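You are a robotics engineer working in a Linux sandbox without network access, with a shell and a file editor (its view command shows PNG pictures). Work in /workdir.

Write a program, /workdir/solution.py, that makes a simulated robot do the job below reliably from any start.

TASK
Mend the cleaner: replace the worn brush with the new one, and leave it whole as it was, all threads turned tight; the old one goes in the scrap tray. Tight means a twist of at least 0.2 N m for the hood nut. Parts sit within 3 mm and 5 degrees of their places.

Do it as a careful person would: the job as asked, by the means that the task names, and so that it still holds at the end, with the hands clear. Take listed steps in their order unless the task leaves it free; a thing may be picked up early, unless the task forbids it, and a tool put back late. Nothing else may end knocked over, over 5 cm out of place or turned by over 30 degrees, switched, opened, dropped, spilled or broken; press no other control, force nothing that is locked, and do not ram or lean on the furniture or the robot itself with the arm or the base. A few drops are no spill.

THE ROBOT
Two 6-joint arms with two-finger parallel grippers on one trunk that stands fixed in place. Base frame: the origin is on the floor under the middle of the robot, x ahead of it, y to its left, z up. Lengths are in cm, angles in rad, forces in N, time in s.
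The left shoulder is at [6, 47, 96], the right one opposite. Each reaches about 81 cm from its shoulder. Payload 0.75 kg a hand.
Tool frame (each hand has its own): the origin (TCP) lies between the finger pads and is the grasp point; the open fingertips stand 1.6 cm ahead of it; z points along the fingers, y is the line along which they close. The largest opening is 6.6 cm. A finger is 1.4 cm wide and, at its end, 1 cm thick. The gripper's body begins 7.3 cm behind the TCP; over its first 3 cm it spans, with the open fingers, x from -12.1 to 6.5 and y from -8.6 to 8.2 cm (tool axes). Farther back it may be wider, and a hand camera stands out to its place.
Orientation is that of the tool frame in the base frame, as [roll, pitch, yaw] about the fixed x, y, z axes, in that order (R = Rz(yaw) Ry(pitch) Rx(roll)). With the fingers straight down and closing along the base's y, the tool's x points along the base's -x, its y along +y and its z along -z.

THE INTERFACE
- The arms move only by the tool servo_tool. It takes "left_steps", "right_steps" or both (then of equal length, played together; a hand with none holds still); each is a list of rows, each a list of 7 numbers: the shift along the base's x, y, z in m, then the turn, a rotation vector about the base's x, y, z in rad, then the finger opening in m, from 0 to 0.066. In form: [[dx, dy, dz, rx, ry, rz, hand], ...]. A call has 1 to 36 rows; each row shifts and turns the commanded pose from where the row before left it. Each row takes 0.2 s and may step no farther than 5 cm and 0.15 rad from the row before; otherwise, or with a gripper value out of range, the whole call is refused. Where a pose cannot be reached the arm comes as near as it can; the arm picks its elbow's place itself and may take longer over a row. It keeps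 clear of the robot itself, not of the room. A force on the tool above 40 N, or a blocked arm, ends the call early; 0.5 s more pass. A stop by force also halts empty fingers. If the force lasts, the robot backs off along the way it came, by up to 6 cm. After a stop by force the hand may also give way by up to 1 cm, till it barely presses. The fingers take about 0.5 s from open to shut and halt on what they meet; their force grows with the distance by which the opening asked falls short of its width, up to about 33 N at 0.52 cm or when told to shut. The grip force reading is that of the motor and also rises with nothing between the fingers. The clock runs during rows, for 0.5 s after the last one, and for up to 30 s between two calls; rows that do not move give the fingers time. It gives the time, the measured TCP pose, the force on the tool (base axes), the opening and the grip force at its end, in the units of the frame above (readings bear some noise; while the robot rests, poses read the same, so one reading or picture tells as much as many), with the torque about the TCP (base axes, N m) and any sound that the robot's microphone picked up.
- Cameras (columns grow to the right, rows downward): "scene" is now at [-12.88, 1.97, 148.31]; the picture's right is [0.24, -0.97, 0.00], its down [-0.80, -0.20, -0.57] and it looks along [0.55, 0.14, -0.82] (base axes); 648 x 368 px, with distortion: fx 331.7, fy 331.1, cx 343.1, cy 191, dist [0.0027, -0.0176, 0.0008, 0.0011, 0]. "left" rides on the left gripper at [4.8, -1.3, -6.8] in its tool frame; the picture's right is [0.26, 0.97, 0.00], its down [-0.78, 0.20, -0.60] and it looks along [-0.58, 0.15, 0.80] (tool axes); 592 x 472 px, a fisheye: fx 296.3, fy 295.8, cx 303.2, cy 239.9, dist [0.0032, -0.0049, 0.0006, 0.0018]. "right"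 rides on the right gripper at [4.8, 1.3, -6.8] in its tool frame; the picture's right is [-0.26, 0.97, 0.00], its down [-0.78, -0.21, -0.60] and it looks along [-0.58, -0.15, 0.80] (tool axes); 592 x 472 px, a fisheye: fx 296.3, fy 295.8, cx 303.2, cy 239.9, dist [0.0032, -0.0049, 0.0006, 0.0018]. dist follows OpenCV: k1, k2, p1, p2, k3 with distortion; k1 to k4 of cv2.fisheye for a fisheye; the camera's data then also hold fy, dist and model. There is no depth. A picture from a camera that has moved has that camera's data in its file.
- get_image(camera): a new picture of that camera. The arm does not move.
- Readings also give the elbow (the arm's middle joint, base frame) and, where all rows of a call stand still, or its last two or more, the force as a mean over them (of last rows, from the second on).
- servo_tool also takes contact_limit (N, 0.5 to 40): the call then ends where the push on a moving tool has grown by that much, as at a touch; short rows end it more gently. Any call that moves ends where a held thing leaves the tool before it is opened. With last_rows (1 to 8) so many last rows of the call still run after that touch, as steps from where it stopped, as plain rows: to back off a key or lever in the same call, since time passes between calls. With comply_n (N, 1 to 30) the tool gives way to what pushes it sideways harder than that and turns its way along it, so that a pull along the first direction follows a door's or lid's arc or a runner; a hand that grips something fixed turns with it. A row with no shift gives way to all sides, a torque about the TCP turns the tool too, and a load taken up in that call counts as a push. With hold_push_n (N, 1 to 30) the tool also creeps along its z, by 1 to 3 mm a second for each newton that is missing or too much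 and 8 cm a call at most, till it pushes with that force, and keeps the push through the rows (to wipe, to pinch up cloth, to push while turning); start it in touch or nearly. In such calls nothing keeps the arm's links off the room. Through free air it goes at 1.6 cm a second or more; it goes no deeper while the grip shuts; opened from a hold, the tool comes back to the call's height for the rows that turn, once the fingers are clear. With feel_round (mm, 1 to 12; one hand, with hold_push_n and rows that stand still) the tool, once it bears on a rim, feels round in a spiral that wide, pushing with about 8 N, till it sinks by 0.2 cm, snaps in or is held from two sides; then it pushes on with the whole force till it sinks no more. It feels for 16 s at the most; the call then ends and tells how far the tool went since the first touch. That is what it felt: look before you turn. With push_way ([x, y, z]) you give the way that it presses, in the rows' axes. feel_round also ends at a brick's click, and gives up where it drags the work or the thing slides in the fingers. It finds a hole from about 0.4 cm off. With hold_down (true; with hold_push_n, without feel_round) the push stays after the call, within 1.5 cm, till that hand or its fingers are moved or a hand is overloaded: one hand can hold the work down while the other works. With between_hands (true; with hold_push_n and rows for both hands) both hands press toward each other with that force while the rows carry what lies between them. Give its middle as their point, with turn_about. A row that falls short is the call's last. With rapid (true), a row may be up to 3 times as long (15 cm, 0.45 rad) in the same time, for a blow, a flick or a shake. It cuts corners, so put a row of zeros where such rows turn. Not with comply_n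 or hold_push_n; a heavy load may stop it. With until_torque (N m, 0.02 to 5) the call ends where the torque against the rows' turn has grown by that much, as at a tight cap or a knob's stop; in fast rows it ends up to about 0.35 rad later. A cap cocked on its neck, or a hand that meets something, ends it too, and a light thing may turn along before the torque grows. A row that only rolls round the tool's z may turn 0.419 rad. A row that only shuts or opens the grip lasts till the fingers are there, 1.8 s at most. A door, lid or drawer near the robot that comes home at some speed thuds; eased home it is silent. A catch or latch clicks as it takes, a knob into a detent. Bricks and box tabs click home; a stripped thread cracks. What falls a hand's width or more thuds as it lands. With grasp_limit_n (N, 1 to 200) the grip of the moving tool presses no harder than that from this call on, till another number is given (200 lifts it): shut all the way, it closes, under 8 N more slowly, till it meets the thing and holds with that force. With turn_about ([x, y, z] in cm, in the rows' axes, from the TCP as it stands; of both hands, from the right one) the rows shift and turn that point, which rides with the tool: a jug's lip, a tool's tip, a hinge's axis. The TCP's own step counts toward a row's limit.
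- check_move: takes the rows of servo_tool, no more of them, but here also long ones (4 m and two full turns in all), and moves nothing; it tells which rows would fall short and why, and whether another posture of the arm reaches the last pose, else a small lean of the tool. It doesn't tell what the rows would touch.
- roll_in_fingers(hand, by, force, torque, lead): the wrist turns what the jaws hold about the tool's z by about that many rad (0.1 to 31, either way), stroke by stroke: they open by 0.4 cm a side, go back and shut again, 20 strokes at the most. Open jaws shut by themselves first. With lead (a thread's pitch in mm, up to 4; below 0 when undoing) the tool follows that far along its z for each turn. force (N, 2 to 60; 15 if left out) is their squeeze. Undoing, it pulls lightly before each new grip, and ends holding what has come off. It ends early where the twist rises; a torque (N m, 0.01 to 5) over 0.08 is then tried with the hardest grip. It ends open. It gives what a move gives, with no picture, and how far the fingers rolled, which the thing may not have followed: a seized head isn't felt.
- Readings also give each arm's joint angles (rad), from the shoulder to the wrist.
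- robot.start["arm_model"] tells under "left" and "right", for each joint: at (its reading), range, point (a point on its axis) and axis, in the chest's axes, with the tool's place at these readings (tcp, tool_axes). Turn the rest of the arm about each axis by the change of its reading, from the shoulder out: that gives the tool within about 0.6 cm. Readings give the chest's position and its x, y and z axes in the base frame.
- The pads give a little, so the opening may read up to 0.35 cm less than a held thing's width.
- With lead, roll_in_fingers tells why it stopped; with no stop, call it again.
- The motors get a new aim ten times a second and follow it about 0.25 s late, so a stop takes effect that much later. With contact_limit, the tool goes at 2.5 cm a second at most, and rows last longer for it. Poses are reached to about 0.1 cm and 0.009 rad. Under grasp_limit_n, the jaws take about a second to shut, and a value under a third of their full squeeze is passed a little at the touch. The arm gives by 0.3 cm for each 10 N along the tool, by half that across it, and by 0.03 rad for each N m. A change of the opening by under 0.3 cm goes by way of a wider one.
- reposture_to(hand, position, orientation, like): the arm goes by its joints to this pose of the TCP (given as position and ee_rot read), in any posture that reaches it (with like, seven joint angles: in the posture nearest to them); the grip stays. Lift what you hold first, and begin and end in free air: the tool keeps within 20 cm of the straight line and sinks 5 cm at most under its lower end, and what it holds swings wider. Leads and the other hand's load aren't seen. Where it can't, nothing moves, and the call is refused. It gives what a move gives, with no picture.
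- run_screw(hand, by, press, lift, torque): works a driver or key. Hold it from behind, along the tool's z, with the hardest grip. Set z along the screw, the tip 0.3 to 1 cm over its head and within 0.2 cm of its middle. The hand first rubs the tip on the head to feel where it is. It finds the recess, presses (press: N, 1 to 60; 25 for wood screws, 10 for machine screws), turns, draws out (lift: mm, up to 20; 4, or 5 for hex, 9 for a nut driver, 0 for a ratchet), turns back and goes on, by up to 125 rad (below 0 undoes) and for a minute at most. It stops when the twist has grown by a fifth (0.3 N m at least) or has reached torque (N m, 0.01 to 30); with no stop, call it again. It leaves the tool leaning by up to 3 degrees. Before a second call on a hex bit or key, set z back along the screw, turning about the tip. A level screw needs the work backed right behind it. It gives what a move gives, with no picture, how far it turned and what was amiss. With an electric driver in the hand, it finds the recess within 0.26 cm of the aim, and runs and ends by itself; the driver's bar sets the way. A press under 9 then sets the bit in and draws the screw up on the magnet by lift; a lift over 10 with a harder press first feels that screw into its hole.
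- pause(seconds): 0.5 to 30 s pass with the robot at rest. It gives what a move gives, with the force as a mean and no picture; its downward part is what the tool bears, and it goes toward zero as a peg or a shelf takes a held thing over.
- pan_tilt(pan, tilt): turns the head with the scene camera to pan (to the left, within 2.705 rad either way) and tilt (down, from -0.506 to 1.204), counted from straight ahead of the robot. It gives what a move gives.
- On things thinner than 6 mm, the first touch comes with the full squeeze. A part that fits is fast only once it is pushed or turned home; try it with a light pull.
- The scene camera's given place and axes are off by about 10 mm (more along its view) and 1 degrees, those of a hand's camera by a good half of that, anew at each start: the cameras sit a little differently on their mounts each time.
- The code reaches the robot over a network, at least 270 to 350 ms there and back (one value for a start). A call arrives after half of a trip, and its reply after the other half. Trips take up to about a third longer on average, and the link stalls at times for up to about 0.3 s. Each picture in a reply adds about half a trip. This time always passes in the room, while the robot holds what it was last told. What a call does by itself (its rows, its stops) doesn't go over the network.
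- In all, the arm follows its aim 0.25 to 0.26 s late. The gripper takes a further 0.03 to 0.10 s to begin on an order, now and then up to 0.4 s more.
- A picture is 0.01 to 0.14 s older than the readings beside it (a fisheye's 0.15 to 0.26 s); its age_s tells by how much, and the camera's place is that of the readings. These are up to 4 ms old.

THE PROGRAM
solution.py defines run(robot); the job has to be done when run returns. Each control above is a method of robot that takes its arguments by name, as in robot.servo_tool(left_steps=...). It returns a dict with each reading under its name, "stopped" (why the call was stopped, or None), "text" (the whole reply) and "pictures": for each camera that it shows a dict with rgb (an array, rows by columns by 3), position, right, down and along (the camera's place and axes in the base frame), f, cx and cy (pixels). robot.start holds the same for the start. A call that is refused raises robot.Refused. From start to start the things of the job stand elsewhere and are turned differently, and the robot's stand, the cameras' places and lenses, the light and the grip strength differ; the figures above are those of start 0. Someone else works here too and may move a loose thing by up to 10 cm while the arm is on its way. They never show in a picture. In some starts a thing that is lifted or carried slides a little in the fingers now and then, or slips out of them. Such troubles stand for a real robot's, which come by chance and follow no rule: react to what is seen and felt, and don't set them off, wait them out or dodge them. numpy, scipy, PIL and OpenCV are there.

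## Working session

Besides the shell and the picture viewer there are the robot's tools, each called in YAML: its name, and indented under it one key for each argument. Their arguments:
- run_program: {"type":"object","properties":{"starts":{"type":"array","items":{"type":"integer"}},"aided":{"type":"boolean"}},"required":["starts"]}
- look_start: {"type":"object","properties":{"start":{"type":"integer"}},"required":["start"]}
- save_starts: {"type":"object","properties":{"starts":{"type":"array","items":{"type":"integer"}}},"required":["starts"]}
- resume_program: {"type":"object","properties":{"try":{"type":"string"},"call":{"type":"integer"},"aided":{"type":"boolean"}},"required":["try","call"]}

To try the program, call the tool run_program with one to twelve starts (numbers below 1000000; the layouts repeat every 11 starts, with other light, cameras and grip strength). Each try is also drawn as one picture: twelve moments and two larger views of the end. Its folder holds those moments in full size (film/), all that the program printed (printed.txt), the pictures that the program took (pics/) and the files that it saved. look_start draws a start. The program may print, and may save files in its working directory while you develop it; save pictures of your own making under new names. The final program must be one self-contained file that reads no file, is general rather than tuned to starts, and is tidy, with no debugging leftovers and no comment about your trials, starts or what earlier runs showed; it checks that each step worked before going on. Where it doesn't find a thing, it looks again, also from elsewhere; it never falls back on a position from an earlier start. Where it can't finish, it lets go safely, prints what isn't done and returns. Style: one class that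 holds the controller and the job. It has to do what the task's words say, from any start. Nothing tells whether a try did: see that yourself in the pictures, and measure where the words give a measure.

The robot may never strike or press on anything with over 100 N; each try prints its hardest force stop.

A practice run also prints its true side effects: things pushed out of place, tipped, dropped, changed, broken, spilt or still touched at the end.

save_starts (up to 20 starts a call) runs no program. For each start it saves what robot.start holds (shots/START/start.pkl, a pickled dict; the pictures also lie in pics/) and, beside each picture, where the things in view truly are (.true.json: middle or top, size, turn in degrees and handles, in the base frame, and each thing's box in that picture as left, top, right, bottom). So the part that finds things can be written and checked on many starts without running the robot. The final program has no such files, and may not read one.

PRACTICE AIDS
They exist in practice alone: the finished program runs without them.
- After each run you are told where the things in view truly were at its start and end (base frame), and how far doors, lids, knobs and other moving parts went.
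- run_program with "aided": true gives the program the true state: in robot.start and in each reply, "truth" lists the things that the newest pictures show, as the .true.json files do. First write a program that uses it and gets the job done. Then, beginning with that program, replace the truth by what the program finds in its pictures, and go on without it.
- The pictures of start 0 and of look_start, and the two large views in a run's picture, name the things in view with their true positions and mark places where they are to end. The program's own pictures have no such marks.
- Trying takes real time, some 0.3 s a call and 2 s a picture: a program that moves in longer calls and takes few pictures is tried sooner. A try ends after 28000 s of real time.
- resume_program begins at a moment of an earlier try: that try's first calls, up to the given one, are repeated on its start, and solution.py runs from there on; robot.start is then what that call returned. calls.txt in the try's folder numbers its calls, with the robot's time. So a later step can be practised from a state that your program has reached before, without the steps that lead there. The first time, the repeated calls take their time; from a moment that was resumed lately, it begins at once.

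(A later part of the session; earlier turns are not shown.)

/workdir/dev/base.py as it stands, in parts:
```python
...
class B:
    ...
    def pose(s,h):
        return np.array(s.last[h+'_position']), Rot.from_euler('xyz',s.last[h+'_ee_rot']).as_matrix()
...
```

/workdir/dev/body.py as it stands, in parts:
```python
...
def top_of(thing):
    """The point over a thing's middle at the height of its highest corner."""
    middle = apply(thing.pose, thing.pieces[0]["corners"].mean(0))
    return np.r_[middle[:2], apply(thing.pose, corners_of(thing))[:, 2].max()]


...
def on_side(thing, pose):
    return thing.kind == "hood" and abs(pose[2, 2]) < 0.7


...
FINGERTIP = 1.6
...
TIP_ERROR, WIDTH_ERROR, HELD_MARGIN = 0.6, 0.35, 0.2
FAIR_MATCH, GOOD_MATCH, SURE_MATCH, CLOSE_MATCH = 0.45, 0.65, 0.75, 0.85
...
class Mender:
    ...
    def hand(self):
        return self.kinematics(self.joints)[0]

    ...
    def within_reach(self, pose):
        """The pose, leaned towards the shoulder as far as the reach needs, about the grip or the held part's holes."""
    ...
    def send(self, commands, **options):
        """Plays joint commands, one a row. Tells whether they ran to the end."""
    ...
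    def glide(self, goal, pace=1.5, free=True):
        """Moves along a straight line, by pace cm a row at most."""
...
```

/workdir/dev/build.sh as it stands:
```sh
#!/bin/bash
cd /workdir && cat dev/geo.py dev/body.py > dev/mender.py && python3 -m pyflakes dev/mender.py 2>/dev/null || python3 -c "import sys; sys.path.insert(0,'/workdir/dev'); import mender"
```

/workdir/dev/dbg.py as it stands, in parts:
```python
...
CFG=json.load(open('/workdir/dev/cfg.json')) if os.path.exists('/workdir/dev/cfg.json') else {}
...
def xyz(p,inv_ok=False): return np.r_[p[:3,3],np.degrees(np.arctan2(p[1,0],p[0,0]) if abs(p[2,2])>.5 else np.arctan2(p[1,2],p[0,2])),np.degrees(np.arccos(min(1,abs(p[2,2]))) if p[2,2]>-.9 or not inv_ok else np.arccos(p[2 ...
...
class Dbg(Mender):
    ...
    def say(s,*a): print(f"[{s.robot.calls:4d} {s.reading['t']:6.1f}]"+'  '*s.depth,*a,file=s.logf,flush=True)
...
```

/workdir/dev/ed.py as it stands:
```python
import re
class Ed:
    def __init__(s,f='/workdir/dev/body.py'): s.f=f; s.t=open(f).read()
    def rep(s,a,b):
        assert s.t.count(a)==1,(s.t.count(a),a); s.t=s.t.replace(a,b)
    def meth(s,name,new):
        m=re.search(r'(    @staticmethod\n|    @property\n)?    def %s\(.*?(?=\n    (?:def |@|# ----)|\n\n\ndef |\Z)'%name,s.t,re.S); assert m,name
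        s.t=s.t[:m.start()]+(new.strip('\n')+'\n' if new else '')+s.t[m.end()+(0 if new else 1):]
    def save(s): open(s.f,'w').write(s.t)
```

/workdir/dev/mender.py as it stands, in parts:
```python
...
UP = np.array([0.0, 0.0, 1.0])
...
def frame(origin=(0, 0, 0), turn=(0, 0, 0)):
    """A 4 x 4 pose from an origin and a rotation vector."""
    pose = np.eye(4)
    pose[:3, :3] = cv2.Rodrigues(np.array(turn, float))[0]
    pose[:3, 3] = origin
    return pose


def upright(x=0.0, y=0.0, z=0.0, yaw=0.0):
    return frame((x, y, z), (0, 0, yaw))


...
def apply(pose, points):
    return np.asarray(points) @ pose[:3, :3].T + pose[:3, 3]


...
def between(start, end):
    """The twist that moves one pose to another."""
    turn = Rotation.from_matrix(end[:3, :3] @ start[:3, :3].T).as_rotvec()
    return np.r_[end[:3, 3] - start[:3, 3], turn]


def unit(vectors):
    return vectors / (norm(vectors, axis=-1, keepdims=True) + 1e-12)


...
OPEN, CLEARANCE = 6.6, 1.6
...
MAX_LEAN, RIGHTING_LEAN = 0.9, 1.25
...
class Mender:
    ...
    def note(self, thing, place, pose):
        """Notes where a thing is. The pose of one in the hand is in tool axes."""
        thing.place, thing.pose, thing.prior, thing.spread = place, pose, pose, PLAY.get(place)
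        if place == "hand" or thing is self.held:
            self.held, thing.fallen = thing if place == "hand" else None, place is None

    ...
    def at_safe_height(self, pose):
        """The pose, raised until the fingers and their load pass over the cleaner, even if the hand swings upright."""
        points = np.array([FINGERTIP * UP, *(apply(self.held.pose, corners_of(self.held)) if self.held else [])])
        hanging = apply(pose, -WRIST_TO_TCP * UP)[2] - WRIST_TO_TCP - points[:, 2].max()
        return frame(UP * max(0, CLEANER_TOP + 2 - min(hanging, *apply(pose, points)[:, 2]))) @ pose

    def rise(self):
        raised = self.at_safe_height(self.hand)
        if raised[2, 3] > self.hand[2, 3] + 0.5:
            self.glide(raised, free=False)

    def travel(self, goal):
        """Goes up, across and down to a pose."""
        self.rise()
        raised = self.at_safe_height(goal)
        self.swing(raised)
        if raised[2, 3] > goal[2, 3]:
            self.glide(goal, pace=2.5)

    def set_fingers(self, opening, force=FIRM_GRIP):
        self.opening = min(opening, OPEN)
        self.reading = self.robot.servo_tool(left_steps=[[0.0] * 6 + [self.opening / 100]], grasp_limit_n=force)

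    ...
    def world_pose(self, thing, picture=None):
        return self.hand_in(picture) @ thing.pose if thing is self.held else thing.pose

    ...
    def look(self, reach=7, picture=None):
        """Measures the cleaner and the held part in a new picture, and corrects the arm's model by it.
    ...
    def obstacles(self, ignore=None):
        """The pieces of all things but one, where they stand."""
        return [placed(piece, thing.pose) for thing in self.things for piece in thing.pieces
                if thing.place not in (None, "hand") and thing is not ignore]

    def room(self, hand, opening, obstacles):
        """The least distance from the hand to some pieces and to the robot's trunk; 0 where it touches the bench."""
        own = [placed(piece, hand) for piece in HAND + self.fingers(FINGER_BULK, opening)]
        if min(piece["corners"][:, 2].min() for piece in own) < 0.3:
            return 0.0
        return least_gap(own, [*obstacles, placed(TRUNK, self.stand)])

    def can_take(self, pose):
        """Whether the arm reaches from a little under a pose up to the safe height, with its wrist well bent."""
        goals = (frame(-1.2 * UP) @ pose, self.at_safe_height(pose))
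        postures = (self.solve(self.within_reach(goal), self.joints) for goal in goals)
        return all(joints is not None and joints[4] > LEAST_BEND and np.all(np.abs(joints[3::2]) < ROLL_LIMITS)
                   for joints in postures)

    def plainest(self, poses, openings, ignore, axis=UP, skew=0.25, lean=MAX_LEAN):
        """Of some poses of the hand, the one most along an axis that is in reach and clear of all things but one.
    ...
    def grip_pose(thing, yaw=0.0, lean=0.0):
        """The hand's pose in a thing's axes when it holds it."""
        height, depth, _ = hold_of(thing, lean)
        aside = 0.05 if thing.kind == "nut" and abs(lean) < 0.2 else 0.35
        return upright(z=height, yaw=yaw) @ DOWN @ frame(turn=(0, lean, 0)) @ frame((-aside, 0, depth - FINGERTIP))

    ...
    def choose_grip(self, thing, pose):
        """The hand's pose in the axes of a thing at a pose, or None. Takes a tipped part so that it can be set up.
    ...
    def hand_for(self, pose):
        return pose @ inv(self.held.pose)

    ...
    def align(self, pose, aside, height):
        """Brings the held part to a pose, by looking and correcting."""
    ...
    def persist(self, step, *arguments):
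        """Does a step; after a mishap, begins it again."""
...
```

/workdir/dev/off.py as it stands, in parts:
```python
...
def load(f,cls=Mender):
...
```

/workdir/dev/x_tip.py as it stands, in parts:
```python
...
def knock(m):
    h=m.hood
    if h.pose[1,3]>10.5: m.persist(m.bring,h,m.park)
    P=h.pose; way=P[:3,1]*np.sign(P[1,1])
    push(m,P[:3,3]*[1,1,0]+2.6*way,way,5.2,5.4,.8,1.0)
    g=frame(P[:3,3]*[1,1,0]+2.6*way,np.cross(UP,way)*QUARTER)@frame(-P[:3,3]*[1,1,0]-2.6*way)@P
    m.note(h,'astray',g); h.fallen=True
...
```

```bash
cd /workdir; awk '/== scenario/{f=1} f' runs/054_start5/log.txt | grep -vE "search|try |solar|spot (nut|guard|brush|tray)|TRUE (fitted|worn|bearing)" | sed 's/dq \[[^]]*\]//; s/  */ /g; s/\[ /[/g' | cut -c1-180 | head -90
```

```text
[221 519.2] == scenario -0.9
[221 519.2] > pick hood
[221 519.2] > find hood
[222 519.2] look m=0.07 hand [0.39 -0.8 16.5 -179.92 7.74] corr [0. 0. 0.] 0.0deg
[222 519.2] spot hood True astray m=0.89 [0.11 0.73 6.02 -0. 26.98]
[223 532.4] move 4 [0.07 -0.48 19.66 -179.9 8.73] err [0.01 -0. -0.24] F [-3.1 2.6 -3.6] gap 6.6
[224 532.4] look m=0.75 hand [0.11 -0.47 19.4 -179.85 8.34] corr [0.02 0.01 -0.01] 0.0deg
[224 532.4] spot hood True astray m=0.90 [0.17 0.72 5.95 -0. 27.11]
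[224 532.4] > make_room hood
[224 532.4] > drag hood
[225 536.7] fingers 4.0 () 4.01 0.0 [0.15 -0.48 19.37 -179.84 8.51]
[226 540.8] move 12 [0.14 -5.99 17.06 89.97 22.03] err [0.01 0.06 0.04] F [-12.3 9.2 -4.1] gap 4.01
[227 543.2] move 4 [0.14 -6. 16.09 89.98 21.44] err [0. -0.07 0.19] F [4.9 -4. 0.4] gap 4.01
[228 543.2] look m=0.50 hand [0.14 -6.07 16.28 90. 21.84] corr [0. 0. 0.] 0.0deg
[228 543.2] spot hood True astray m=0.92 [0.15 0.76 5.96 0.01 26.85]
[229 546.6] move 4 [0.14 -6.01 14.89 89.98 20.76] err [0.02 0.07 0.41] F [-6.8 4.9 -1.5] gap 4.01
[230 548.9] move 3 [0.14 -6.01 14.89 89.98 20.76] err [-0.04 0.02 -0.06] F [13.3 -9.4 1. ] gap 4.01
[231 552.5] push 10 [0.15 -6.05 10.93 90. 18.95] err [-0.01 0.12 0.21] F [-14. 10. -1.7] gap 4.01
[232 555.0] push 4 [0.15 -5.28 10.94 90. 17.19] err [-0.04 0.05 0.01] F [-3.5 2.2 -0.6] gap 4.01
[233 558.5] push 8 [0.15 -3.31 13.05 90. 17.19] err [0.06 0.07 0.13] F [11.5 -7.9 0.4] gap 4.01
[234 563.0] push 13 [0.15 -4.1 18.22 90. 17.68] err [0.21 0.11 -0.28] F [17.3 -12.7 2.6] gap 4.01
[235 565.1] fingers 6.800000000000001 () 6.6 0.1 [0.19 -4.02 17.67 90.23 17.38]
[235 565.1] > find hood
[236 569.3] move 12 [0.14 1.37 16.2 -180. 0.88] err [0.06 0.06 0.07] F [2.9 -1.8 0.1] gap 6.6
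[237 569.3] look m=0.12 hand [0.2 1.43 16.27 -179.79 0.83] corr [0. 0. 0.] 0.0deg
[237 569.3] spot hood False astray m=0.00 [0.14 1.36 2.1 0.01 0. ]
[238 569.3] look m=0.11 hand [0.2 1.43 16.27 -179.79 0.83] corr [0. 0. 0.] 0.0deg
[238 569.3] spot hood False None m=0.00 [0.14 1.36 2.1 0.01 0. ]
[238 569.3] > scene_view
[239 606.0] move 10 [19.96 9.07 22. -179.94 4.01] err [0.21 0.11 -0.08] F [18.4 -5.4 3.4] gap 6.6
[240 606.0] fitc m=0.30 [-54.5 38.08 75.53]
[240 606.0] spot hood False None m=0.00 [0.14 1.36 2.1 0.01 0. ]
[241 633.6] move 8 [3.97 2.09 20.6 158.79 4.53] err [0.1 -0.1 -0.03] F [4.4 -3.7 -0.3] gap 6.6
[242 633.6] look m=0.30 hand [4.06 1.98 20.56 158.7 4.63] corr [0. 0. 0.] 0.0deg
[242 633.6] spot hood True astray m=0.83 [0.2 0.58 5.82 0.08 25.42]
[243 658.5] move 7 [0.18 -0.55 19.43 -179.9 8.78] err [-0.06 0.14 -0.05] F [1.8 0. -0.6] gap 6.6
[244 658.5] look m=0.80 hand [0.16 -0.43 19.39 -179.93 8.51] corr [0.04 -0.02 0.01] 0.1deg
[244 658.5] spot hood True astray m=0.92 [0.13 0.73 5.93 -0.09 27.16]
[244 658.5] > make_room hood
[244 658.5] > drag hood
[245 664.9] fingers 4.0 () 4.03 0.0 [0.16 -0.43 19.45 -179.81 8.57]
[246 669.0] move 12 [0.09 -5.98 17.06 89.97 22. ] err [-0.21 0.08 -0.08] F [-11.5 7.7 -4.5] gap 4.03
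[247 671.3] move 3 [0.09 -5.99 16.07 89.98 21.39] err [-0.19 -0.05 0.22] F [-13.9 9.3 -3.3] gap 4.03
[248 671.3] look m=0.50 hand [-0.09 -6.05 16.29 89.6 21.27] corr [0. 0. 0.] 0.0deg
[248 671.3] spot hood True astray m=0.89 [0.13 0.64 6.03 -0.05 26.71]
[249 674.8] move 3 [0.1 -6.01 14.88 89.98 20.72] err [-0.04 -0.07 0.69] F [-3.7 3.4 -0.4] gap 4.03
[250 677.1] move 3 [0.1 -6.01 14.88 89.98 20.72] err [-0.05 -0.06 0.31] F [-15.1 10.1 -3.2] gap 4.03
[251 681.0] push 11 [0.1 -6.04 10.91 90. 18.91] err [0.15 -0.14 0.13] F [8.2 -5.1 -0.5] gap 4.03
[252 683.6] push 4 [0.11 -5.28 10.92 90. 17.19] err [0.06 -0.05 -0.16] F [13.2 -9.6 0.4] gap 4.03
[253 683.6] TRUE brush hood [(-0.0, -0.0, 9.2, 0.0, 15)]
[253 687.1] push 9 [0.11 -3.31 13.05 90. 17.19] err [-0.08 -0.27 0.04] F [6.2 -6. -0.3] gap 4.03
[254 687.1] TRUE brush hood [(-0.0, -0.0, 9.2, 0.0, 12)]
[254 691.4] push 13 [0.11 -4.1 18.23 90. 17.67] err [0.08 0.1 0.15] F [-4.7 3.4 -1.5] gap 4.03
[255 692.7] fingers 6.800000000000001 () 6.58 0.2 [0.19 -4. 18.37 90.15 17.74]
[255 692.7] > find hood
[256 692.7] TRUE brush hood [(-0.0, -0.0, 9.2, 0.0, 13)]
[256 696.6] move 11 [0.12 1.26 16.2 -180. 1.21] err [-0.15 -0.02 0.11] F [-7.1 5.6 -2.9] gap 6.58
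[257 696.6] TRUE brush hood [(-0.07, -0.07, 9.2, 0.0, 12)]
[257 696.6] look m=0.08 hand [-0.03 1.24 16.31 -179.98 1.3 ] corr [0. 0. 0.] 0.0deg
[257 696.6] spot hood True astray m=0.85 [-0. 0.42 6.24 -0.34 11.1 ]
[258 696.6] TRUE brush hood [(-0.0, -0.0, 9.2, 0.0, 15)]
[258 720.1] move 4 [-0.04 -0.01 19.73 -179.93 7.48] err [0.09 -0.13 -0.41] F [12.1 -8.7 1.7] gap 6.58
[259 720.1] TRUE brush hood [(-0.0, -0.0, 9.2, 0.0, 13)]
[259 720.1] look m=0.73 hand [0.05 -0.12 19.3 179.99 7.42] corr [-0. 0.01 -0.02] 0.1deg
[259 720.1] spot hood True astray m=0.90 [0.16 0.52 6.19 -0.38 11.71]
[260 720.1] TRUE brush hood [(-0.0, -0.0, 9.2, 0.0, 14)]
[260 724.0] move 4 [0.29 -1. 16.73 178.31 11.07] err [-0.15 0.1 0.05] F [2.8 -2.8 -1.2] gap 6.58
[261 724.0] TRUE brush hood [(-0.0, -0.14, 9.2, 0.0, 12)]
[261 727.0] move 7 [0.29 -1.02 15.42 178.3 10.45] err [0.02 -0.03 -0.03] F [-11.2 8.7 -4.4] gap 6.58
[262 727.0] TRUE brush hood [(-0.0, -0.0, 9.2, 0.0, 14)]
[262 727.0] look m=0.50 hand [0.31 -1.05 15.39 178.17 10.53] corr [0. 0. 0.] 0.0deg
[262 727.0] spot hood True astray m=0.95 [0.14 0.56 6.19 -0.37 12.42]
[263 727.0] TRUE brush hood [(-0.0, -0.14, 9.2, 0.0, 11)]
[263 731.4] move 7 [0.27 -0.93 14.82 178.2 10.15] err [0.03 0.03 -0. ] F [-12.2 10.3 -2.9] gap 6.58
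[264 734.3] move 6 [0.28 -0.36 11.75 178.18 8.41] err [-0.11 -0.05 0.16] F [6.6 -6.8 0.9] gap 6.58
[265 734.3] TRUE brush hood [(-0.0, -0.0, 9.2, 0.0, 13)]
[265 736.0] fingers 0 (10,) 5.7 8.2 [0.17 -0.45 11.91 178.47 8.42]
[266 737.0] fingers 0 (10,) 5.7 8.1 [0.17 -0.45 11.91 178.47 8.42]
[266 737.0] MISHAP Trying again: the fingers missed the hood.
[267 737.0] TRUE brush hood [(-0.0, -0.14, 9.3, 0.0, 12)]
[268 738.2] TRUE brush hood [(0.0, -0.28, 9.0, -1.0, 20)]
[268 739.4] fingers 7.300000000000001 () 6.58 0.2 [0.18 -0.5 12. 178.51 8.45]
[269 739.4] TRUE brush hood [(0.07, -0.64, 8.7, 0.0, 26)]
[269 742.0] push 5 [0.17 -0.45 16.41 178.54 9.75] err [-0. -0.1 -0.44] F [18.2 -15. 1.8] gap 6.58
[269 742.0] > pick hood
[269 742.0] > find hood
[270 744.4] push 3 [0.17 -0.54 16.48 178.46 9.87] err [0.01 0.06 -0.46] F [-8. 5.2 -4.5] gap 6.58
[271 746.9] move 4 [0.09 0.06 19.74 -179.93 7.35] err [-0.1 0.06 0.36] F [4.7 -4.6 0.8] gap 6.58
[272 746.9] look m=0.67 hand [-0.04 0.11 20.12 -179.82 7.81] corr [-0.04 -0.02 0.02] 0.1deg
[272 746.9] spot hood True astray m=0.61 [0.18 0.63 5.89 0.09 25.71]
```

```bash
cd /workdir/dev; cp body.py body_v9a.py; cat > /tmp/e1.py <<'EOF'
import sys; sys.path.insert(0,'/workdir/dev')
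from ed import Ed
e=Ed()
e.meth('is_holding','''
    def is_holding(self, thing=None):
        """Whether the fingers are shut on something as wide as a thing."""
        return self.opening == 0 and -0.5 < self.reading["left_finger_gap"] - (thing or self.held).width < WIDTH_ERROR
''')
e.rep('''        if self.held and not self.is_holding():
            raise RuntimeError(f"the {self.held.kind} left the fingers")
''','''        if not finished:
            self.send([self.joints] * 2)
        if self.held and not self.is_holding():
            raise RuntimeError(f"the {self.held.kind} left the fingers")
''')
e.rep('''        finished = self.send([path[0] + ways[0] * self.drive[2], *led, led[-1], led[-1], path[-1]])
        if not finished:
            self.send([self.joints] * 2)
        if self.held and not self.is_holding():
            raise RuntimeError(f"the {self.held.kind} left the fingers")
        if not finished:
            raise RuntimeError(self.reading["stopped"])
''','''        self.send([path[0] + ways[0] * self.drive[2], *led, led[-1], led[-1], path[-1]])
        stopped = self.reading["stopped"]
        if stopped:
            self.send([self.joints] * 2)
        if self.held and not self.is_holding():
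            raise RuntimeError(f"the {self.held.kind} left the fingers")
        if stopped:
            raise RuntimeError(stopped)
''')
e.rep('''        """Shuts the fingers on a thing and tells how it sits between them."""
''','''        """Shuts the fingers on a thing and tells how it sits between them.

        If the hood leans too much to sit flat between them, its top is drawn over its foot for the next try.
        """
''')
e.rep('''                thing.fallen = True
            raise RuntimeError(f"the fingers missed the {thing.kind}")
''','''                thing.fallen = True
            elif thing is self.hood and not on_side(thing, thing.pose):
                self.glide(frame(5.2 * UP - 4.5 * thing.pose[:3, 2]) @ self.hand, pace=0.4, free=False)
            raise RuntimeError(f"the fingers missed the {thing.kind}")
''')
e.rep('''        depth, back = top_of(thing)[2] - apply(hand, FINGERTIP * UP)[2], unit(UP - hand[2, 1] * hand[:3, 1])
''','''        across = unit(hand[:3, 1] + self.within_reach(hand)[:3, 1])
        depth, back = top_of(thing)[2] - apply(hand, FINGERTIP * UP)[2], unit(UP - across[2] * across)
''')
e.rep('''        askew = self.reading["left_finger_gap"] > thing.width + WIDTH_ERROR
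        if askew or (had_fallen and thing.match < (FAIR_MATCH + GOOD_MATCH) / 2):
''','''        if had_fallen and thing.match < (FAIR_MATCH + GOOD_MATCH) / 2:
''')
e.save()
EOF
python3 /tmp/e1.py && bash build.sh; cat t_rec.py; cat off.py; grep -n "WIDTH_ERROR" body_v8.py body.py
```

```text
import os; os.environ['OMP_NUM_THREADS']='1'
import time
from off import *
np.set_printoptions(precision=2,suppress=True,linewidth=200)
for f in '046_start114/ov/0218 054_start8/ov/0227 054_start5/ov/0228 054_start10/ov/0252'.split():
    m,pic=load(f'/workdir/runs/{f}.pkl'); t=m.hood
    g=m.choose_grip(t,t.pose)
    if g is None: print(f,None); continue
    H=t.pose@g; R=m.within_reach(H); print(f,apply(m.stand,m.pivots[1]),xyz(t.pose),'grip',xyz(R),'forced in tool axes',np.degrees(H[:3,:3].T@between(H,R)[3:]),'room %.1f'%m.room(R,OPEN,m.obstacles(t)),m.solve(R,m.joints))
for f in '054_start8/ov/0367 054_start8/ov/0380 054_start8/ov/0314 054_start3/ov/0360'.split():
    m,pic=load(f'/workdir/runs/{f}.pkl'); t=m.hood; m.look(picture=pic); m.spot(t,pic); print(f,xyz(t.pose),t.match)
import sys,pickle,glob; sys.path.insert(0,'/workdir/dev')
from mender import *
from dbg import overlay,xyz
def load(f,cls=Mender):
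    d=pickle.load(open(f,'rb')); m=cls.__new__(cls); pic=d.pop('pic'); pic['rgb']=cv2.imdecode(d.pop('png'),1); pic['tone']=np.sqrt(pic['rgb'].astype(np.float32)/255+.01)
    th=[SimpleNamespace(**{**t,**PARTS[t['kind']]}) for t in d['things']]; held=[t for t,h in zip(th,d['held']) if h]
    m.__dict__.update(d); m.things=th; m.held=held[0] if held else None
    m.base,m.hood,m.guard,m.bridge=th[:4]; m.nuts=th[4:6]; m.brushes=th[6:8]; m.new_brush,m.tray=th[8:10]
    for t in th:
        if not hasattr(t,'prior'): t.prior=t.pose
        if not hasattr(t,'fallen'): t.fallen=False
    m.worn_brush=next((t for t in th if t.kind=='worn brush'),None)
    pic.setdefault('cast',np.zeros(3,np.float32))
    if not hasattr(m,'casts'): m.casts={'left':pic['cast'],'scene':pic['cast']}
    if not hasattr(m,'foreign'): m.foreign=np.zeros(len(BENCH),bool)
    return m,pic
body.py:164:TIP_ERROR, WIDTH_ERROR, HELD_MARGIN = 0.6, 0.35, 0.2
body.py:417:        return self.opening == 0 and -0.5 < self.reading["left_finger_gap"] - (thing or self.held).width < WIDTH_ERROR
```

```bash
cd /workdir/dev; cat > t_rec2.py <<'EOF'
import os; os.environ['OMP_NUM_THREADS']='1'
from off import *
np.set_printoptions(precision=1,suppress=True,linewidth=200)
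for f in '055_start8/ov/0239 055_start10/ov/0239 055_start10/ov/0256 055_start5/ov/0238 046_start114/ov/0221'.split():
    m,pic=load(f'/workdir/runs/{f}.pkl'); t=m.hood
    g=m.choose_grip(t,t.pose); print(f,xyz(t.pose),'chosen',None if g is None else xyz(m.within_reach(t.pose@g)))
    for yaw in (0,np.pi):
      for lean in (-.6,-.4,-.2,0,.2,.4,.6):
        H=t.pose@m.grip_pose(t,yaw,lean); R=m.within_reach(H)
        print('  ',round(yaw),lean,xyz(R),'forced(hood axes)',np.degrees(t.pose[:3,:3].T@between(H,R)[3:]),'room %.1f'%m.room(R,OPEN,m.obstacles(t)),m.can_take(H))
EOF
python3 t_rec2.py
```

```text
055_start8/ov/0239 [-0.1  0.7  5.8 -0.2 27. ] chosen [-0.9 -1.3 10.8 -9.6 20.6]
   0 -0.6 [ -0.6  -1.5  11.  160.   37.4] forced(hood axes) [-17.8  -5.7 -12.2] room 0.1 True
   0 -0.4 [ -0.3  -1.4  11.  167.2  26.4] forced(hood axes) [-22.3  -5.5  -9.4] room 0.5 True
   0 -0.2 [ -0.1  -1.3  11.  173.3  15.3] forced(hood axes) [-25.9  -4.8  -5.3] room 0.6 True
   0 0 [  0.1  -1.3  10.9 179.    4.1] forced(hood axes) [-28.2  -3.7  -0. ] room 0.8 True
   0 0.2 [   0.4   -1.2   10.9 -175.4    7.9] forced(hood axes) [-29.   -2.3   5.9] room 0.7 True
   0 0.4 [   0.6   -1.2   10.9 -169.5   19.4] forced(hood axes) [-27.8  -0.6  11.8] room 0.6 True
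   0 0.6 [   0.8   -1.1   10.8 -162.6   31.1] forced(hood axes) [-24.8   1.2  17. ] room 0.4 True
   3 -0.6 [ 0.2 -1.3 11.1 17.6 31.4] forced(hood axes) [-24.8   1.6  17. ] room 0.3 True
   3 -0.4 [-0.1 -1.3 11.1 10.6 19.8] forced(hood axes) [-27.8  -0.2  11.8] room 0.5 True
   3 -0.2 [-0.3 -1.3 11.   4.7  8.2] forced(hood axes) [-28.9  -1.9   5.9] room 0.7 True
   3 0 [-0.6 -1.3 10.9 -0.9  3.8] forced(hood axes) [-28.   -3.4   0. ] room 0.8 True
   3 0.2 [-0.8 -1.3 10.9 -6.6 14.9] forced(hood axes) [-25.7  -4.5  -5.2] room 0.7 True
   3 0.4 [ -1.   -1.3  10.8 -12.7  26.1] forced(hood axes) [-22.   -5.1  -9.3] room 0.5 True
   3 0.6 [ -1.2  -1.3  10.7 -19.8  37.1] forced(hood axes) [-17.5  -5.3 -12. ] room 0.3 True
055_start10/ov/0239 [-0.   0.7  6.1 -0.1 27.2] chosen [ -0.6  -1.5  11.3 155.   44. ]
   0 -0.6 [ -0.5  -1.5  11.3 159.1  38.8] forced(hood axes) [-17.7  -7.5 -12.1] room 0.4 True
   0 -0.4 [ -0.3  -1.4  11.3 166.4  28.4] forced(hood axes) [-22.9  -8.   -9.7] room 0.4 True
   0 -0.2 [ -0.1  -1.3  11.3 172.6  17.9] forced(hood axes) [-27.6  -7.9  -5.6] room 0.6 True
   0 0 [  0.2  -1.2  11.2 178.4   8. ] forced(hood axes) [-31.1  -7.2  -0. ] room 0.8 True
   0 0.2 [   0.4   -1.2   11.2 -175.9    7.6] forced(hood axes) [-33.   -5.8   6.7] room 0.7 True
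   0 0.4 [   0.6   -1.1   11.2 -170.    17.8] forced(hood axes) [-32.7  -3.8  13.8] room 0.5 True
   0 0.6 [   0.8   -1.1   11.1 -163.1   29.2] forced(hood axes) [-30.1  -1.3  20.6] room 0.4 True
   3 -0.6 [ 0.2 -1.2 11.5 17.  29.6] forced(hood axes) [-30.1  -0.9  20.6] room 0.2 True
   3 -0.4 [-0.  -1.2 11.4 10.1 18.1] forced(hood axes) [-32.6  -3.3  13.8] room 0.5 True
   3 -0.2 [-0.3 -1.2 11.4  4.1  7.7] forced(hood axes) [-32.8  -5.4   6.7] room 0.7 True
   3 0 [-0.5 -1.2 11.2 -1.5  7.5] forced(hood axes) [-30.8  -6.8   0. ] room 0.8 True
   3 0.2 [-0.7 -1.3 11.2 -7.3 17.5] forced(hood axes) [-27.3  -7.5  -5.5] room 0.6 True
   3 0.4 [ -0.9  -1.3  11.1 -13.5  28.1] forced(hood axes) [-22.6  -7.6  -9.5] room 0.5 True
   3 0.6 [ -1.1  -1.3  11.  -20.7  38.6] forced(hood axes) [-17.3  -7.1 -11.8] room 0.2 True
055_start10/ov/0256 [ 0.3  0.8  5.9 -0.2 27.5] chosen [ -0.6  -1.3  10.9 -13.8  28.2]
   0 -0.6 [ -0.1  -1.5  11.1 158.9  38.9] forced(hood axes) [-17.7  -7.6 -12.1] room 0.2 True
   0 -0.4 [  0.1  -1.4  11.1 166.1  28.5] forced(hood axes) [-23.   -8.2  -9.7] room 0.4 True
   0 -0.2 [  0.3  -1.3  11.1 172.5  18. ] forced(hood axes) [-27.7  -8.2  -5.6] room 0.6 True
   0 0 [  0.5  -1.2  11.  178.3   8.2] forced(hood axes) [-31.3  -7.5  -0. ] room 0.8 True
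   0 0.2 [   0.8   -1.1   11.  -176.     7.5] forced(hood axes) [-33.3  -6.1   6.7] room 0.7 True
   0 0.4 [   1.    -1.1   11.  -170.    17.6] forced(hood axes) [-33.1  -4.   14. ] room 0.6 True
   0 0.6 [   1.1   -1.    10.9 -163.1   29. ] forced(hood axes) [-30.5  -1.5  20.9] room 0.4 True
   3 -0.6 [ 0.6 -1.2 11.2 17.1 29.4] forced(hood axes) [-30.5  -1.1  20.9] room 0.3 True
   3 -0.4 [ 0.3 -1.2 11.2 10.1 18. ] forced(hood axes) [-33.   -3.6  14. ] room 0.5 True
   3 -0.2 [ 0.1 -1.2 11.1  4.1  7.6] forced(hood axes) [-33.1  -5.6   6.7] room 0.7 True
   3 0 [-0.2 -1.2 11.  -1.6  7.7] forced(hood axes) [-31.  -7.   0.] room 0.8 True
   3 0.2 [-0.4 -1.2 11.  -7.4 17.6] forced(hood axes) [-27.4  -7.7  -5.6] room 0.7 True
   3 0.4 [ -0.6  -1.3  10.9 -13.8  28.2] forced(hood axes) [-22.6  -7.8  -9.6] room 0.5 True
   3 0.6 [ -0.7  -1.3  10.8 -21.   38.7] forced(hood axes) [-17.3  -7.2 -11.8] room 0.2 True
055_start5/ov/0238 [ 0.1  0.7  6.   0.1 27.1] chosen [ -0.9  -1.3  10.9 -20.1  37.6]
   0 -0.6 [ -0.3  -1.4  11.2 159.7  37.9] forced(hood axes) [-19.7  -6.9 -13.5] room 0.3 True
   0 -0.4 [ -0.1  -1.4  11.2 167.1  27.2] forced(hood axes) [-24.7  -6.9 -10.5] room 0.5 True
   0 -0.2 [  0.1  -1.3  11.2 173.3  16.5] forced(hood axes) [-28.9  -6.2  -5.9] room 0.6 True
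   0 0 [  0.4  -1.2  11.1 179.1   6.7] forced(hood axes) [-31.6  -5.   -0. ] room 0.8 True
   0 0.2 [   0.6   -1.2   11.1 -175.3    8.9] forced(hood axes) [-32.6  -3.3   6.6] room 0.7 True
   0 0.4 [   0.8   -1.1   11.  -169.3   19.5] forced(hood axes) [-31.5  -1.3  13.3] room 0.6 True
   0 0.6 [   1.    -1.1   10.9 -162.4   30.9] forced(hood axes) [-28.3   0.9  19.4] room 0.4 True
   3 -0.6 [ 0.4 -1.2 11.3 17.7 31.3] forced(hood axes) [-28.3   1.3  19.4] room 0.3 True
   3 -0.4 [ 0.2 -1.2 11.3 10.8 19.9] forced(hood axes) [-31.5  -0.9  13.3] room 0.5 True
   3 -0.2 [-0.1 -1.2 11.2  4.8  9.1] forced(hood axes) [-32.5  -2.9   6.6] room 0.7 True
   3 0 [-0.3 -1.2 11.1 -0.9  6.3] forced(hood axes) [-31.4  -4.6   0. ] room 0.8 True
   3 0.2 [-0.5 -1.2 11.  -6.6 16. ] forced(hood axes) [-28.6  -5.8  -5.8] room 0.7 True
   3 0.4 [ -0.7  -1.2  11.  -12.8  26.8] forced(hood axes) [-24.4  -6.5 -10.3] room 0.5 True
   3 0.6 [ -0.9  -1.3  10.9 -20.1  37.6] forced(hood axes) [-19.4  -6.6 -13.3] room 0.4 True
046_start114/ov/0221 [ 0.   0.8  5.7 -0.3 27. ] chosen [ -0.1  -1.3  11.  170.3  21.2]
   0 -0.6 [ -0.5  -1.4  11.  159.9  37.7] forced(hood axes) [-17.7  -5.6 -12.1] room 0.2 True
   0 -0.4 [ -0.3  -1.4  11.  167.1  26.7] forced(hood axes) [-22.1  -5.5  -9.4] room 0.5 True
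   0 -0.2 [ -0.   -1.3  10.9 173.2  15.6] forced(hood axes) [-25.8  -4.8  -5.2] room 0.7 True
   0 0 [  0.2  -1.2  10.9 178.9   4.4] forced(hood axes) [-28.1  -3.7  -0. ] room 0.9 True
   0 0.2 [   0.4   -1.2   10.9 -175.5    7.7] forced(hood axes) [-28.9  -2.3   5.9] room 0.8 True
   0 0.4 [   0.7   -1.1   10.8 -169.6   19.2] forced(hood axes) [-27.7  -0.5  11.7] room 0.6 True
   0 0.6 [   0.8   -1.1   10.7 -162.7   30.8] forced(hood axes) [-24.7   1.3  16.9] room 0.5 True
   3 -0.6 [ 0.3 -1.3 11.1 17.4 31.2] forced(hood axes) [-24.7   1.6  16.9] room 0.4 True
   3 -0.4 [ 0.  -1.3 11.  10.5 19.5] forced(hood axes) [-27.7  -0.2  11.7] room 0.6 True
   3 -0.2 [-0.2 -1.2 11.   4.6  8. ] forced(hood axes) [-28.8  -1.9   5.8] room 0.7 True
   3 0 [-0.5 -1.2 10.8 -1.   4. ] forced(hood axes) [-27.9  -3.4   0. ] room 0.9 True
   3 0.2 [-0.7 -1.2 10.8 -6.7 15.2] forced(hood axes) [-25.6  -4.5  -5.2] room 0.7 True
   3 0.4 [ -0.9  -1.2  10.7 -12.8  26.4] forced(hood axes) [-21.9  -5.1  -9.3] room 0.6 True
   3 0.6 [ -1.1  -1.2  10.6 -20.   37.5] forced(hood axes) [-17.4  -5.3 -11.9] room 0.3 True
```

```bash
cd /workdir/dev; cat > /tmp/e1.py <<'EOF'
import sys; sys.path.insert(0,'/workdir/dev')
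from ed import Ed
e=Ed()
e.rep('''        The hood may be taken askew or, where it stands close to something, higher up and with the hand tipped away.
''','''        The hood is taken however askew if it hangs on its studs; close to something, higher up and tipped away from it.
''')
e.rep('''        elif (hand := self.plainest(grips, OPEN, thing, pose[:3, 2], skew=0.45)) is None:
''','''        elif pose[2, 3] > thing.seat + 1:
            hand = self.plainest([pose @ self.grip_pose(thing, yaw) for yaw in (0, np.pi)], OPEN, thing, skew=MAX_LEAN)
        elif (hand := self.plainest(grips, OPEN, thing, pose[:3, 2])) is None:
''')
e.save()
EOF
python3 /tmp/e1.py && bash build.sh; python3 t_rec2.py | grep chosen; awk 'length>120' mender.py
cat > x_hood.py <<'EOF'
from dbg import *
from x_tip import knock
def attempt(m,name,f,*a):
    n=m.robot.calls; m.say('== scenario',name)
    try: m.persist(f,*a); m.say('SCEN ok',name,m.robot.calls-n); print('scen ok',name,m.robot.calls-n); return True
    except RuntimeError as e: m.say('SCEN FAIL',name,e); print('scen FAIL',name,e); m.persist(m.recover)
def hang(m,y):
    h=m.hood; m.persist(m.pick,h); m.travel(m.at_safe_height(m.hand_for(h.home))); m.align(upright(0,0,13),.25,.6)
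    m.glide(m.hand_for(upright(0,0,9)),free=False); m.align(upright(0,y,8),.15,.3)
    m.set_fingers(OPEN); m.note(h,None,m.world_pose(h)); m.rise()
def drop(m):
    h=m.hood; m.persist(m.pick,h); m.travel(m.at_safe_height(m.hand_for(h.home))); m.look()
    m.set_fingers(OPEN); m.note(h,None,m.world_pose(h)); m.rise()
def go(m):
    steps=m.steps()
    for s in steps[:4]: m.persist(*s[1:])
    h=m.hood
    for what in CFG['trials']:
        if what=='knock':
            if h.place=='cleaner': m.persist(m.bring,h,m.park)
            knock(m); m.note(h,None,h.pose); h.fallen=True
        elif what=='drop': drop(m)
        else: hang(m,what)
        if not attempt(m,what,m.bring,h,m.park): break
    m.persist(m.withdraw)
EOF
echo '{"truth":2,"exp":"x_hood","trials":[-0.9,"drop",-0.9,"drop","knock"]}' > cfg.json
```

```text
055_start8/ov/0239 [-0.1  0.7  5.8 -0.2 27. ] chosen [  0.1  -1.3  10.9 179.    4.1]
055_start10/ov/0239 [-0.   0.7  6.1 -0.1 27.2] chosen [  0.2  -1.2  11.2 178.4   8. ]
055_start10/ov/0256 [ 0.3  0.8  5.9 -0.2 27.5] chosen [  0.5  -1.2  11.  178.3   8.2]
055_start5/ov/0238 [ 0.1  0.7  6.   0.1 27.1] chosen [  0.4  -1.2  11.1 179.1   6.7]
046_start114/ov/0221 [ 0.   0.8  5.7 -0.3 27. ] chosen [  0.2  -1.2  10.9 178.9   4.4]
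```

run_program:
  starts: [8,10,4]
  aided: true

```text
start 8: the program ran to its end; ended at 1279 s after 436 calls; force stops 0; side effects: none; picture: runs/056_start8/film.png
truly, at the start (base frame, cm): new brush middle [38.0, 9.5, 76.3], turned -131.0 degrees; brush hood middle [52.0, 11.7, 81.3], turned -135.0 degrees; splash guard middle [52.0, 11.7, 84.8], turned -135.0 degrees; hood nut middle [55.9, 15.6, 85.9], turned -135.0 degrees; hood nut middle [48.0, 7.7, 85.9], turned -135.0 degrees; scrap top [52.9, -0.6, 74.4], turned 110.0 degrees; scrap tray middle [52.9, -0.6, 75.2], turned 110.0 degrees
truly, at the end (base frame, cm): fitted brush middle [53.2, 12.9, 80.7], turned -132.0 degrees; new brush middle [38.0, 9.5, 76.3], turned -131.0 degrees; bearing bridge middle [51.9, 11.7, 83.7], turned -135.0 degrees; brush hood middle [40.9, 24.0, 77.0], turned 45.0 degrees; splash guard middle [58.5, 30.7, 74.4], turned -135.0 degrees; hood nut middle [37.2, 2.3, 74.7], turned -70.0 degrees; hood nut middle [60.6, 24.3, 74.7], turned -73.0 degrees; worn brush middle [50.7, 10.5, 80.7], turned -135.0 degrees; scrap top [52.9, -0.6, 74.4], turned 110.0 degrees
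Trying again: the fingers missed the hood.
scen ok -0.9 35
scen ok drop 20
Trying again: the fingers missed the hood.
scen ok -0.9 37
scen ok drop 20
Trying again: the hood has moved.
scen ok knock 37
calls 436 t 1278.5 real 1579 cpu 395

start 10: the program ran to its end; ended at 1687 s after 521 calls; force stops 0; side effects: bu hood on the floor; picture: runs/056_start10/film.png
truly, at the start (base frame, cm): new brush middle [56.3, 38.2, 76.3], turned 62.0 degrees; brush hood middle [55.5, 15.2, 81.3], turned -135.0 degrees; splash guard middle [55.5, 15.2, 84.8], turned -135.0 degrees; hood nut middle [59.5, 19.2, 85.9], turned -135.0 degrees; hood nut middle [51.5, 11.2, 85.9], turned -135.0 degrees; scrap top [44.3, 6.0, 74.6], turned -162.0 degrees; scrap tray middle [44.3, 6.0, 75.5], turned -162.0 degrees; leaflet middle [74.1, -4.8, 87.3], turned -144.0 degrees
truly, at the end (base frame, cm): fitted brush middle [56.8, 16.4, 80.7], turned -134.0 degrees; new brush middle [56.3, 38.2, 76.3], turned 62.0 degrees; bearing bridge middle [55.6, 15.2, 83.7], turned -135.0 degrees; brush hood middle [22.7, 38.3, 2.6], turned 50.0 degrees; splash guard middle [34.8, 13.1, 74.4], turned -135.0 degrees; hood nut middle [63.3, 42.8, 74.7], turned -9.0 degrees; hood nut middle [54.1, 33.6, 74.7], turned -72.0 degrees; worn brush middle [54.3, 14.0, 80.7], turned -135.0 degrees; scrap top [44.3, 6.0, 74.6], turned -162.0 degrees; scrap tray middle [44.3, 6.0, 75.5], turned -162.0 degrees; leaflet middle [74.1, -4.8, 87.3], turned -144.0 degrees; hold-down bar middle [76.7, 36.4, 74.6], turned -46.0 degrees; hold-down bar middle [80.3, 40.0, 74.6], turned -45.0 degrees
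Trying again: the fingers missed the hood.
scen ok -0.9 41
scen ok drop 25
Trying again: the hood left the fingers.
Trying again: the fingers missed the hood.
scen ok -0.9 38
Trying again: the fingers missed the hood.
scen ok drop 37
Trying again: the hood left the fingers.
Trying again: the hood wasn't found.
Trying again: the hood has moved.
Trying again: the hood has moved.
FAILED at step 3 RuntimeError(RuntimeError('the hood has moved'))
calls 521 t 1686.2 real 2019 cpu 626

start 4: the program ran to its end; ended at 1123 s after 470 calls; force stops 0; side effects: none; picture: runs/056_start4/film.png
truly, at the start (base frame, cm): new brush middle [41.1, 14.0, 76.3], turned 1.0 degrees; brush hood middle [52.0, 11.7, 81.3], turned -135.0 degrees; splash guard middle [52.0, 11.7, 84.8], turned -135.0 degrees; hood nut middle [55.9, 15.6, 85.9], turned -135.0 degrees; hood nut middle [48.0, 7.7, 85.9], turned -135.0 degrees; scrap top [34.3, 3.9, 74.4], turned -135.0 degrees; scrap tray middle [34.3, 3.9, 75.2], turned -135.0 degrees
truly, at the end (base frame, cm): fitted brush middle [53.1, 13.0, 80.7], turned -131.0 degrees; new brush middle [41.1, 14.0, 76.3], turned 1.0 degrees; bearing bridge middle [52.0, 11.7, 83.7], turned -136.0 degrees; brush hood middle [46.6, 25.5, 77.0], turned 44.0 degrees; splash guard middle [62.6, 29.3, 74.4], turned -135.0 degrees; hood nut middle [59.8, 34.8, 74.7], turned -72.0 degrees; hood nut middle [56.2, 31.2, 74.7], turned -61.0 degrees; worn brush middle [50.8, 10.5, 80.7], turned -135.0 degrees; scrap top [34.3, 3.9, 74.4], turned -135.0 degrees; scrap tray middle [34.3, 3.9, 75.2], turned -135.0 degrees
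Trying again: the fingers missed the hood.
scen ok -0.9 41
scen ok drop 24
Trying again: the fingers missed the hood.
scen ok -0.9 39
scen ok drop 21
scen ok knock 26
calls 470 t 1122.7 real 1329 cpu 160
```

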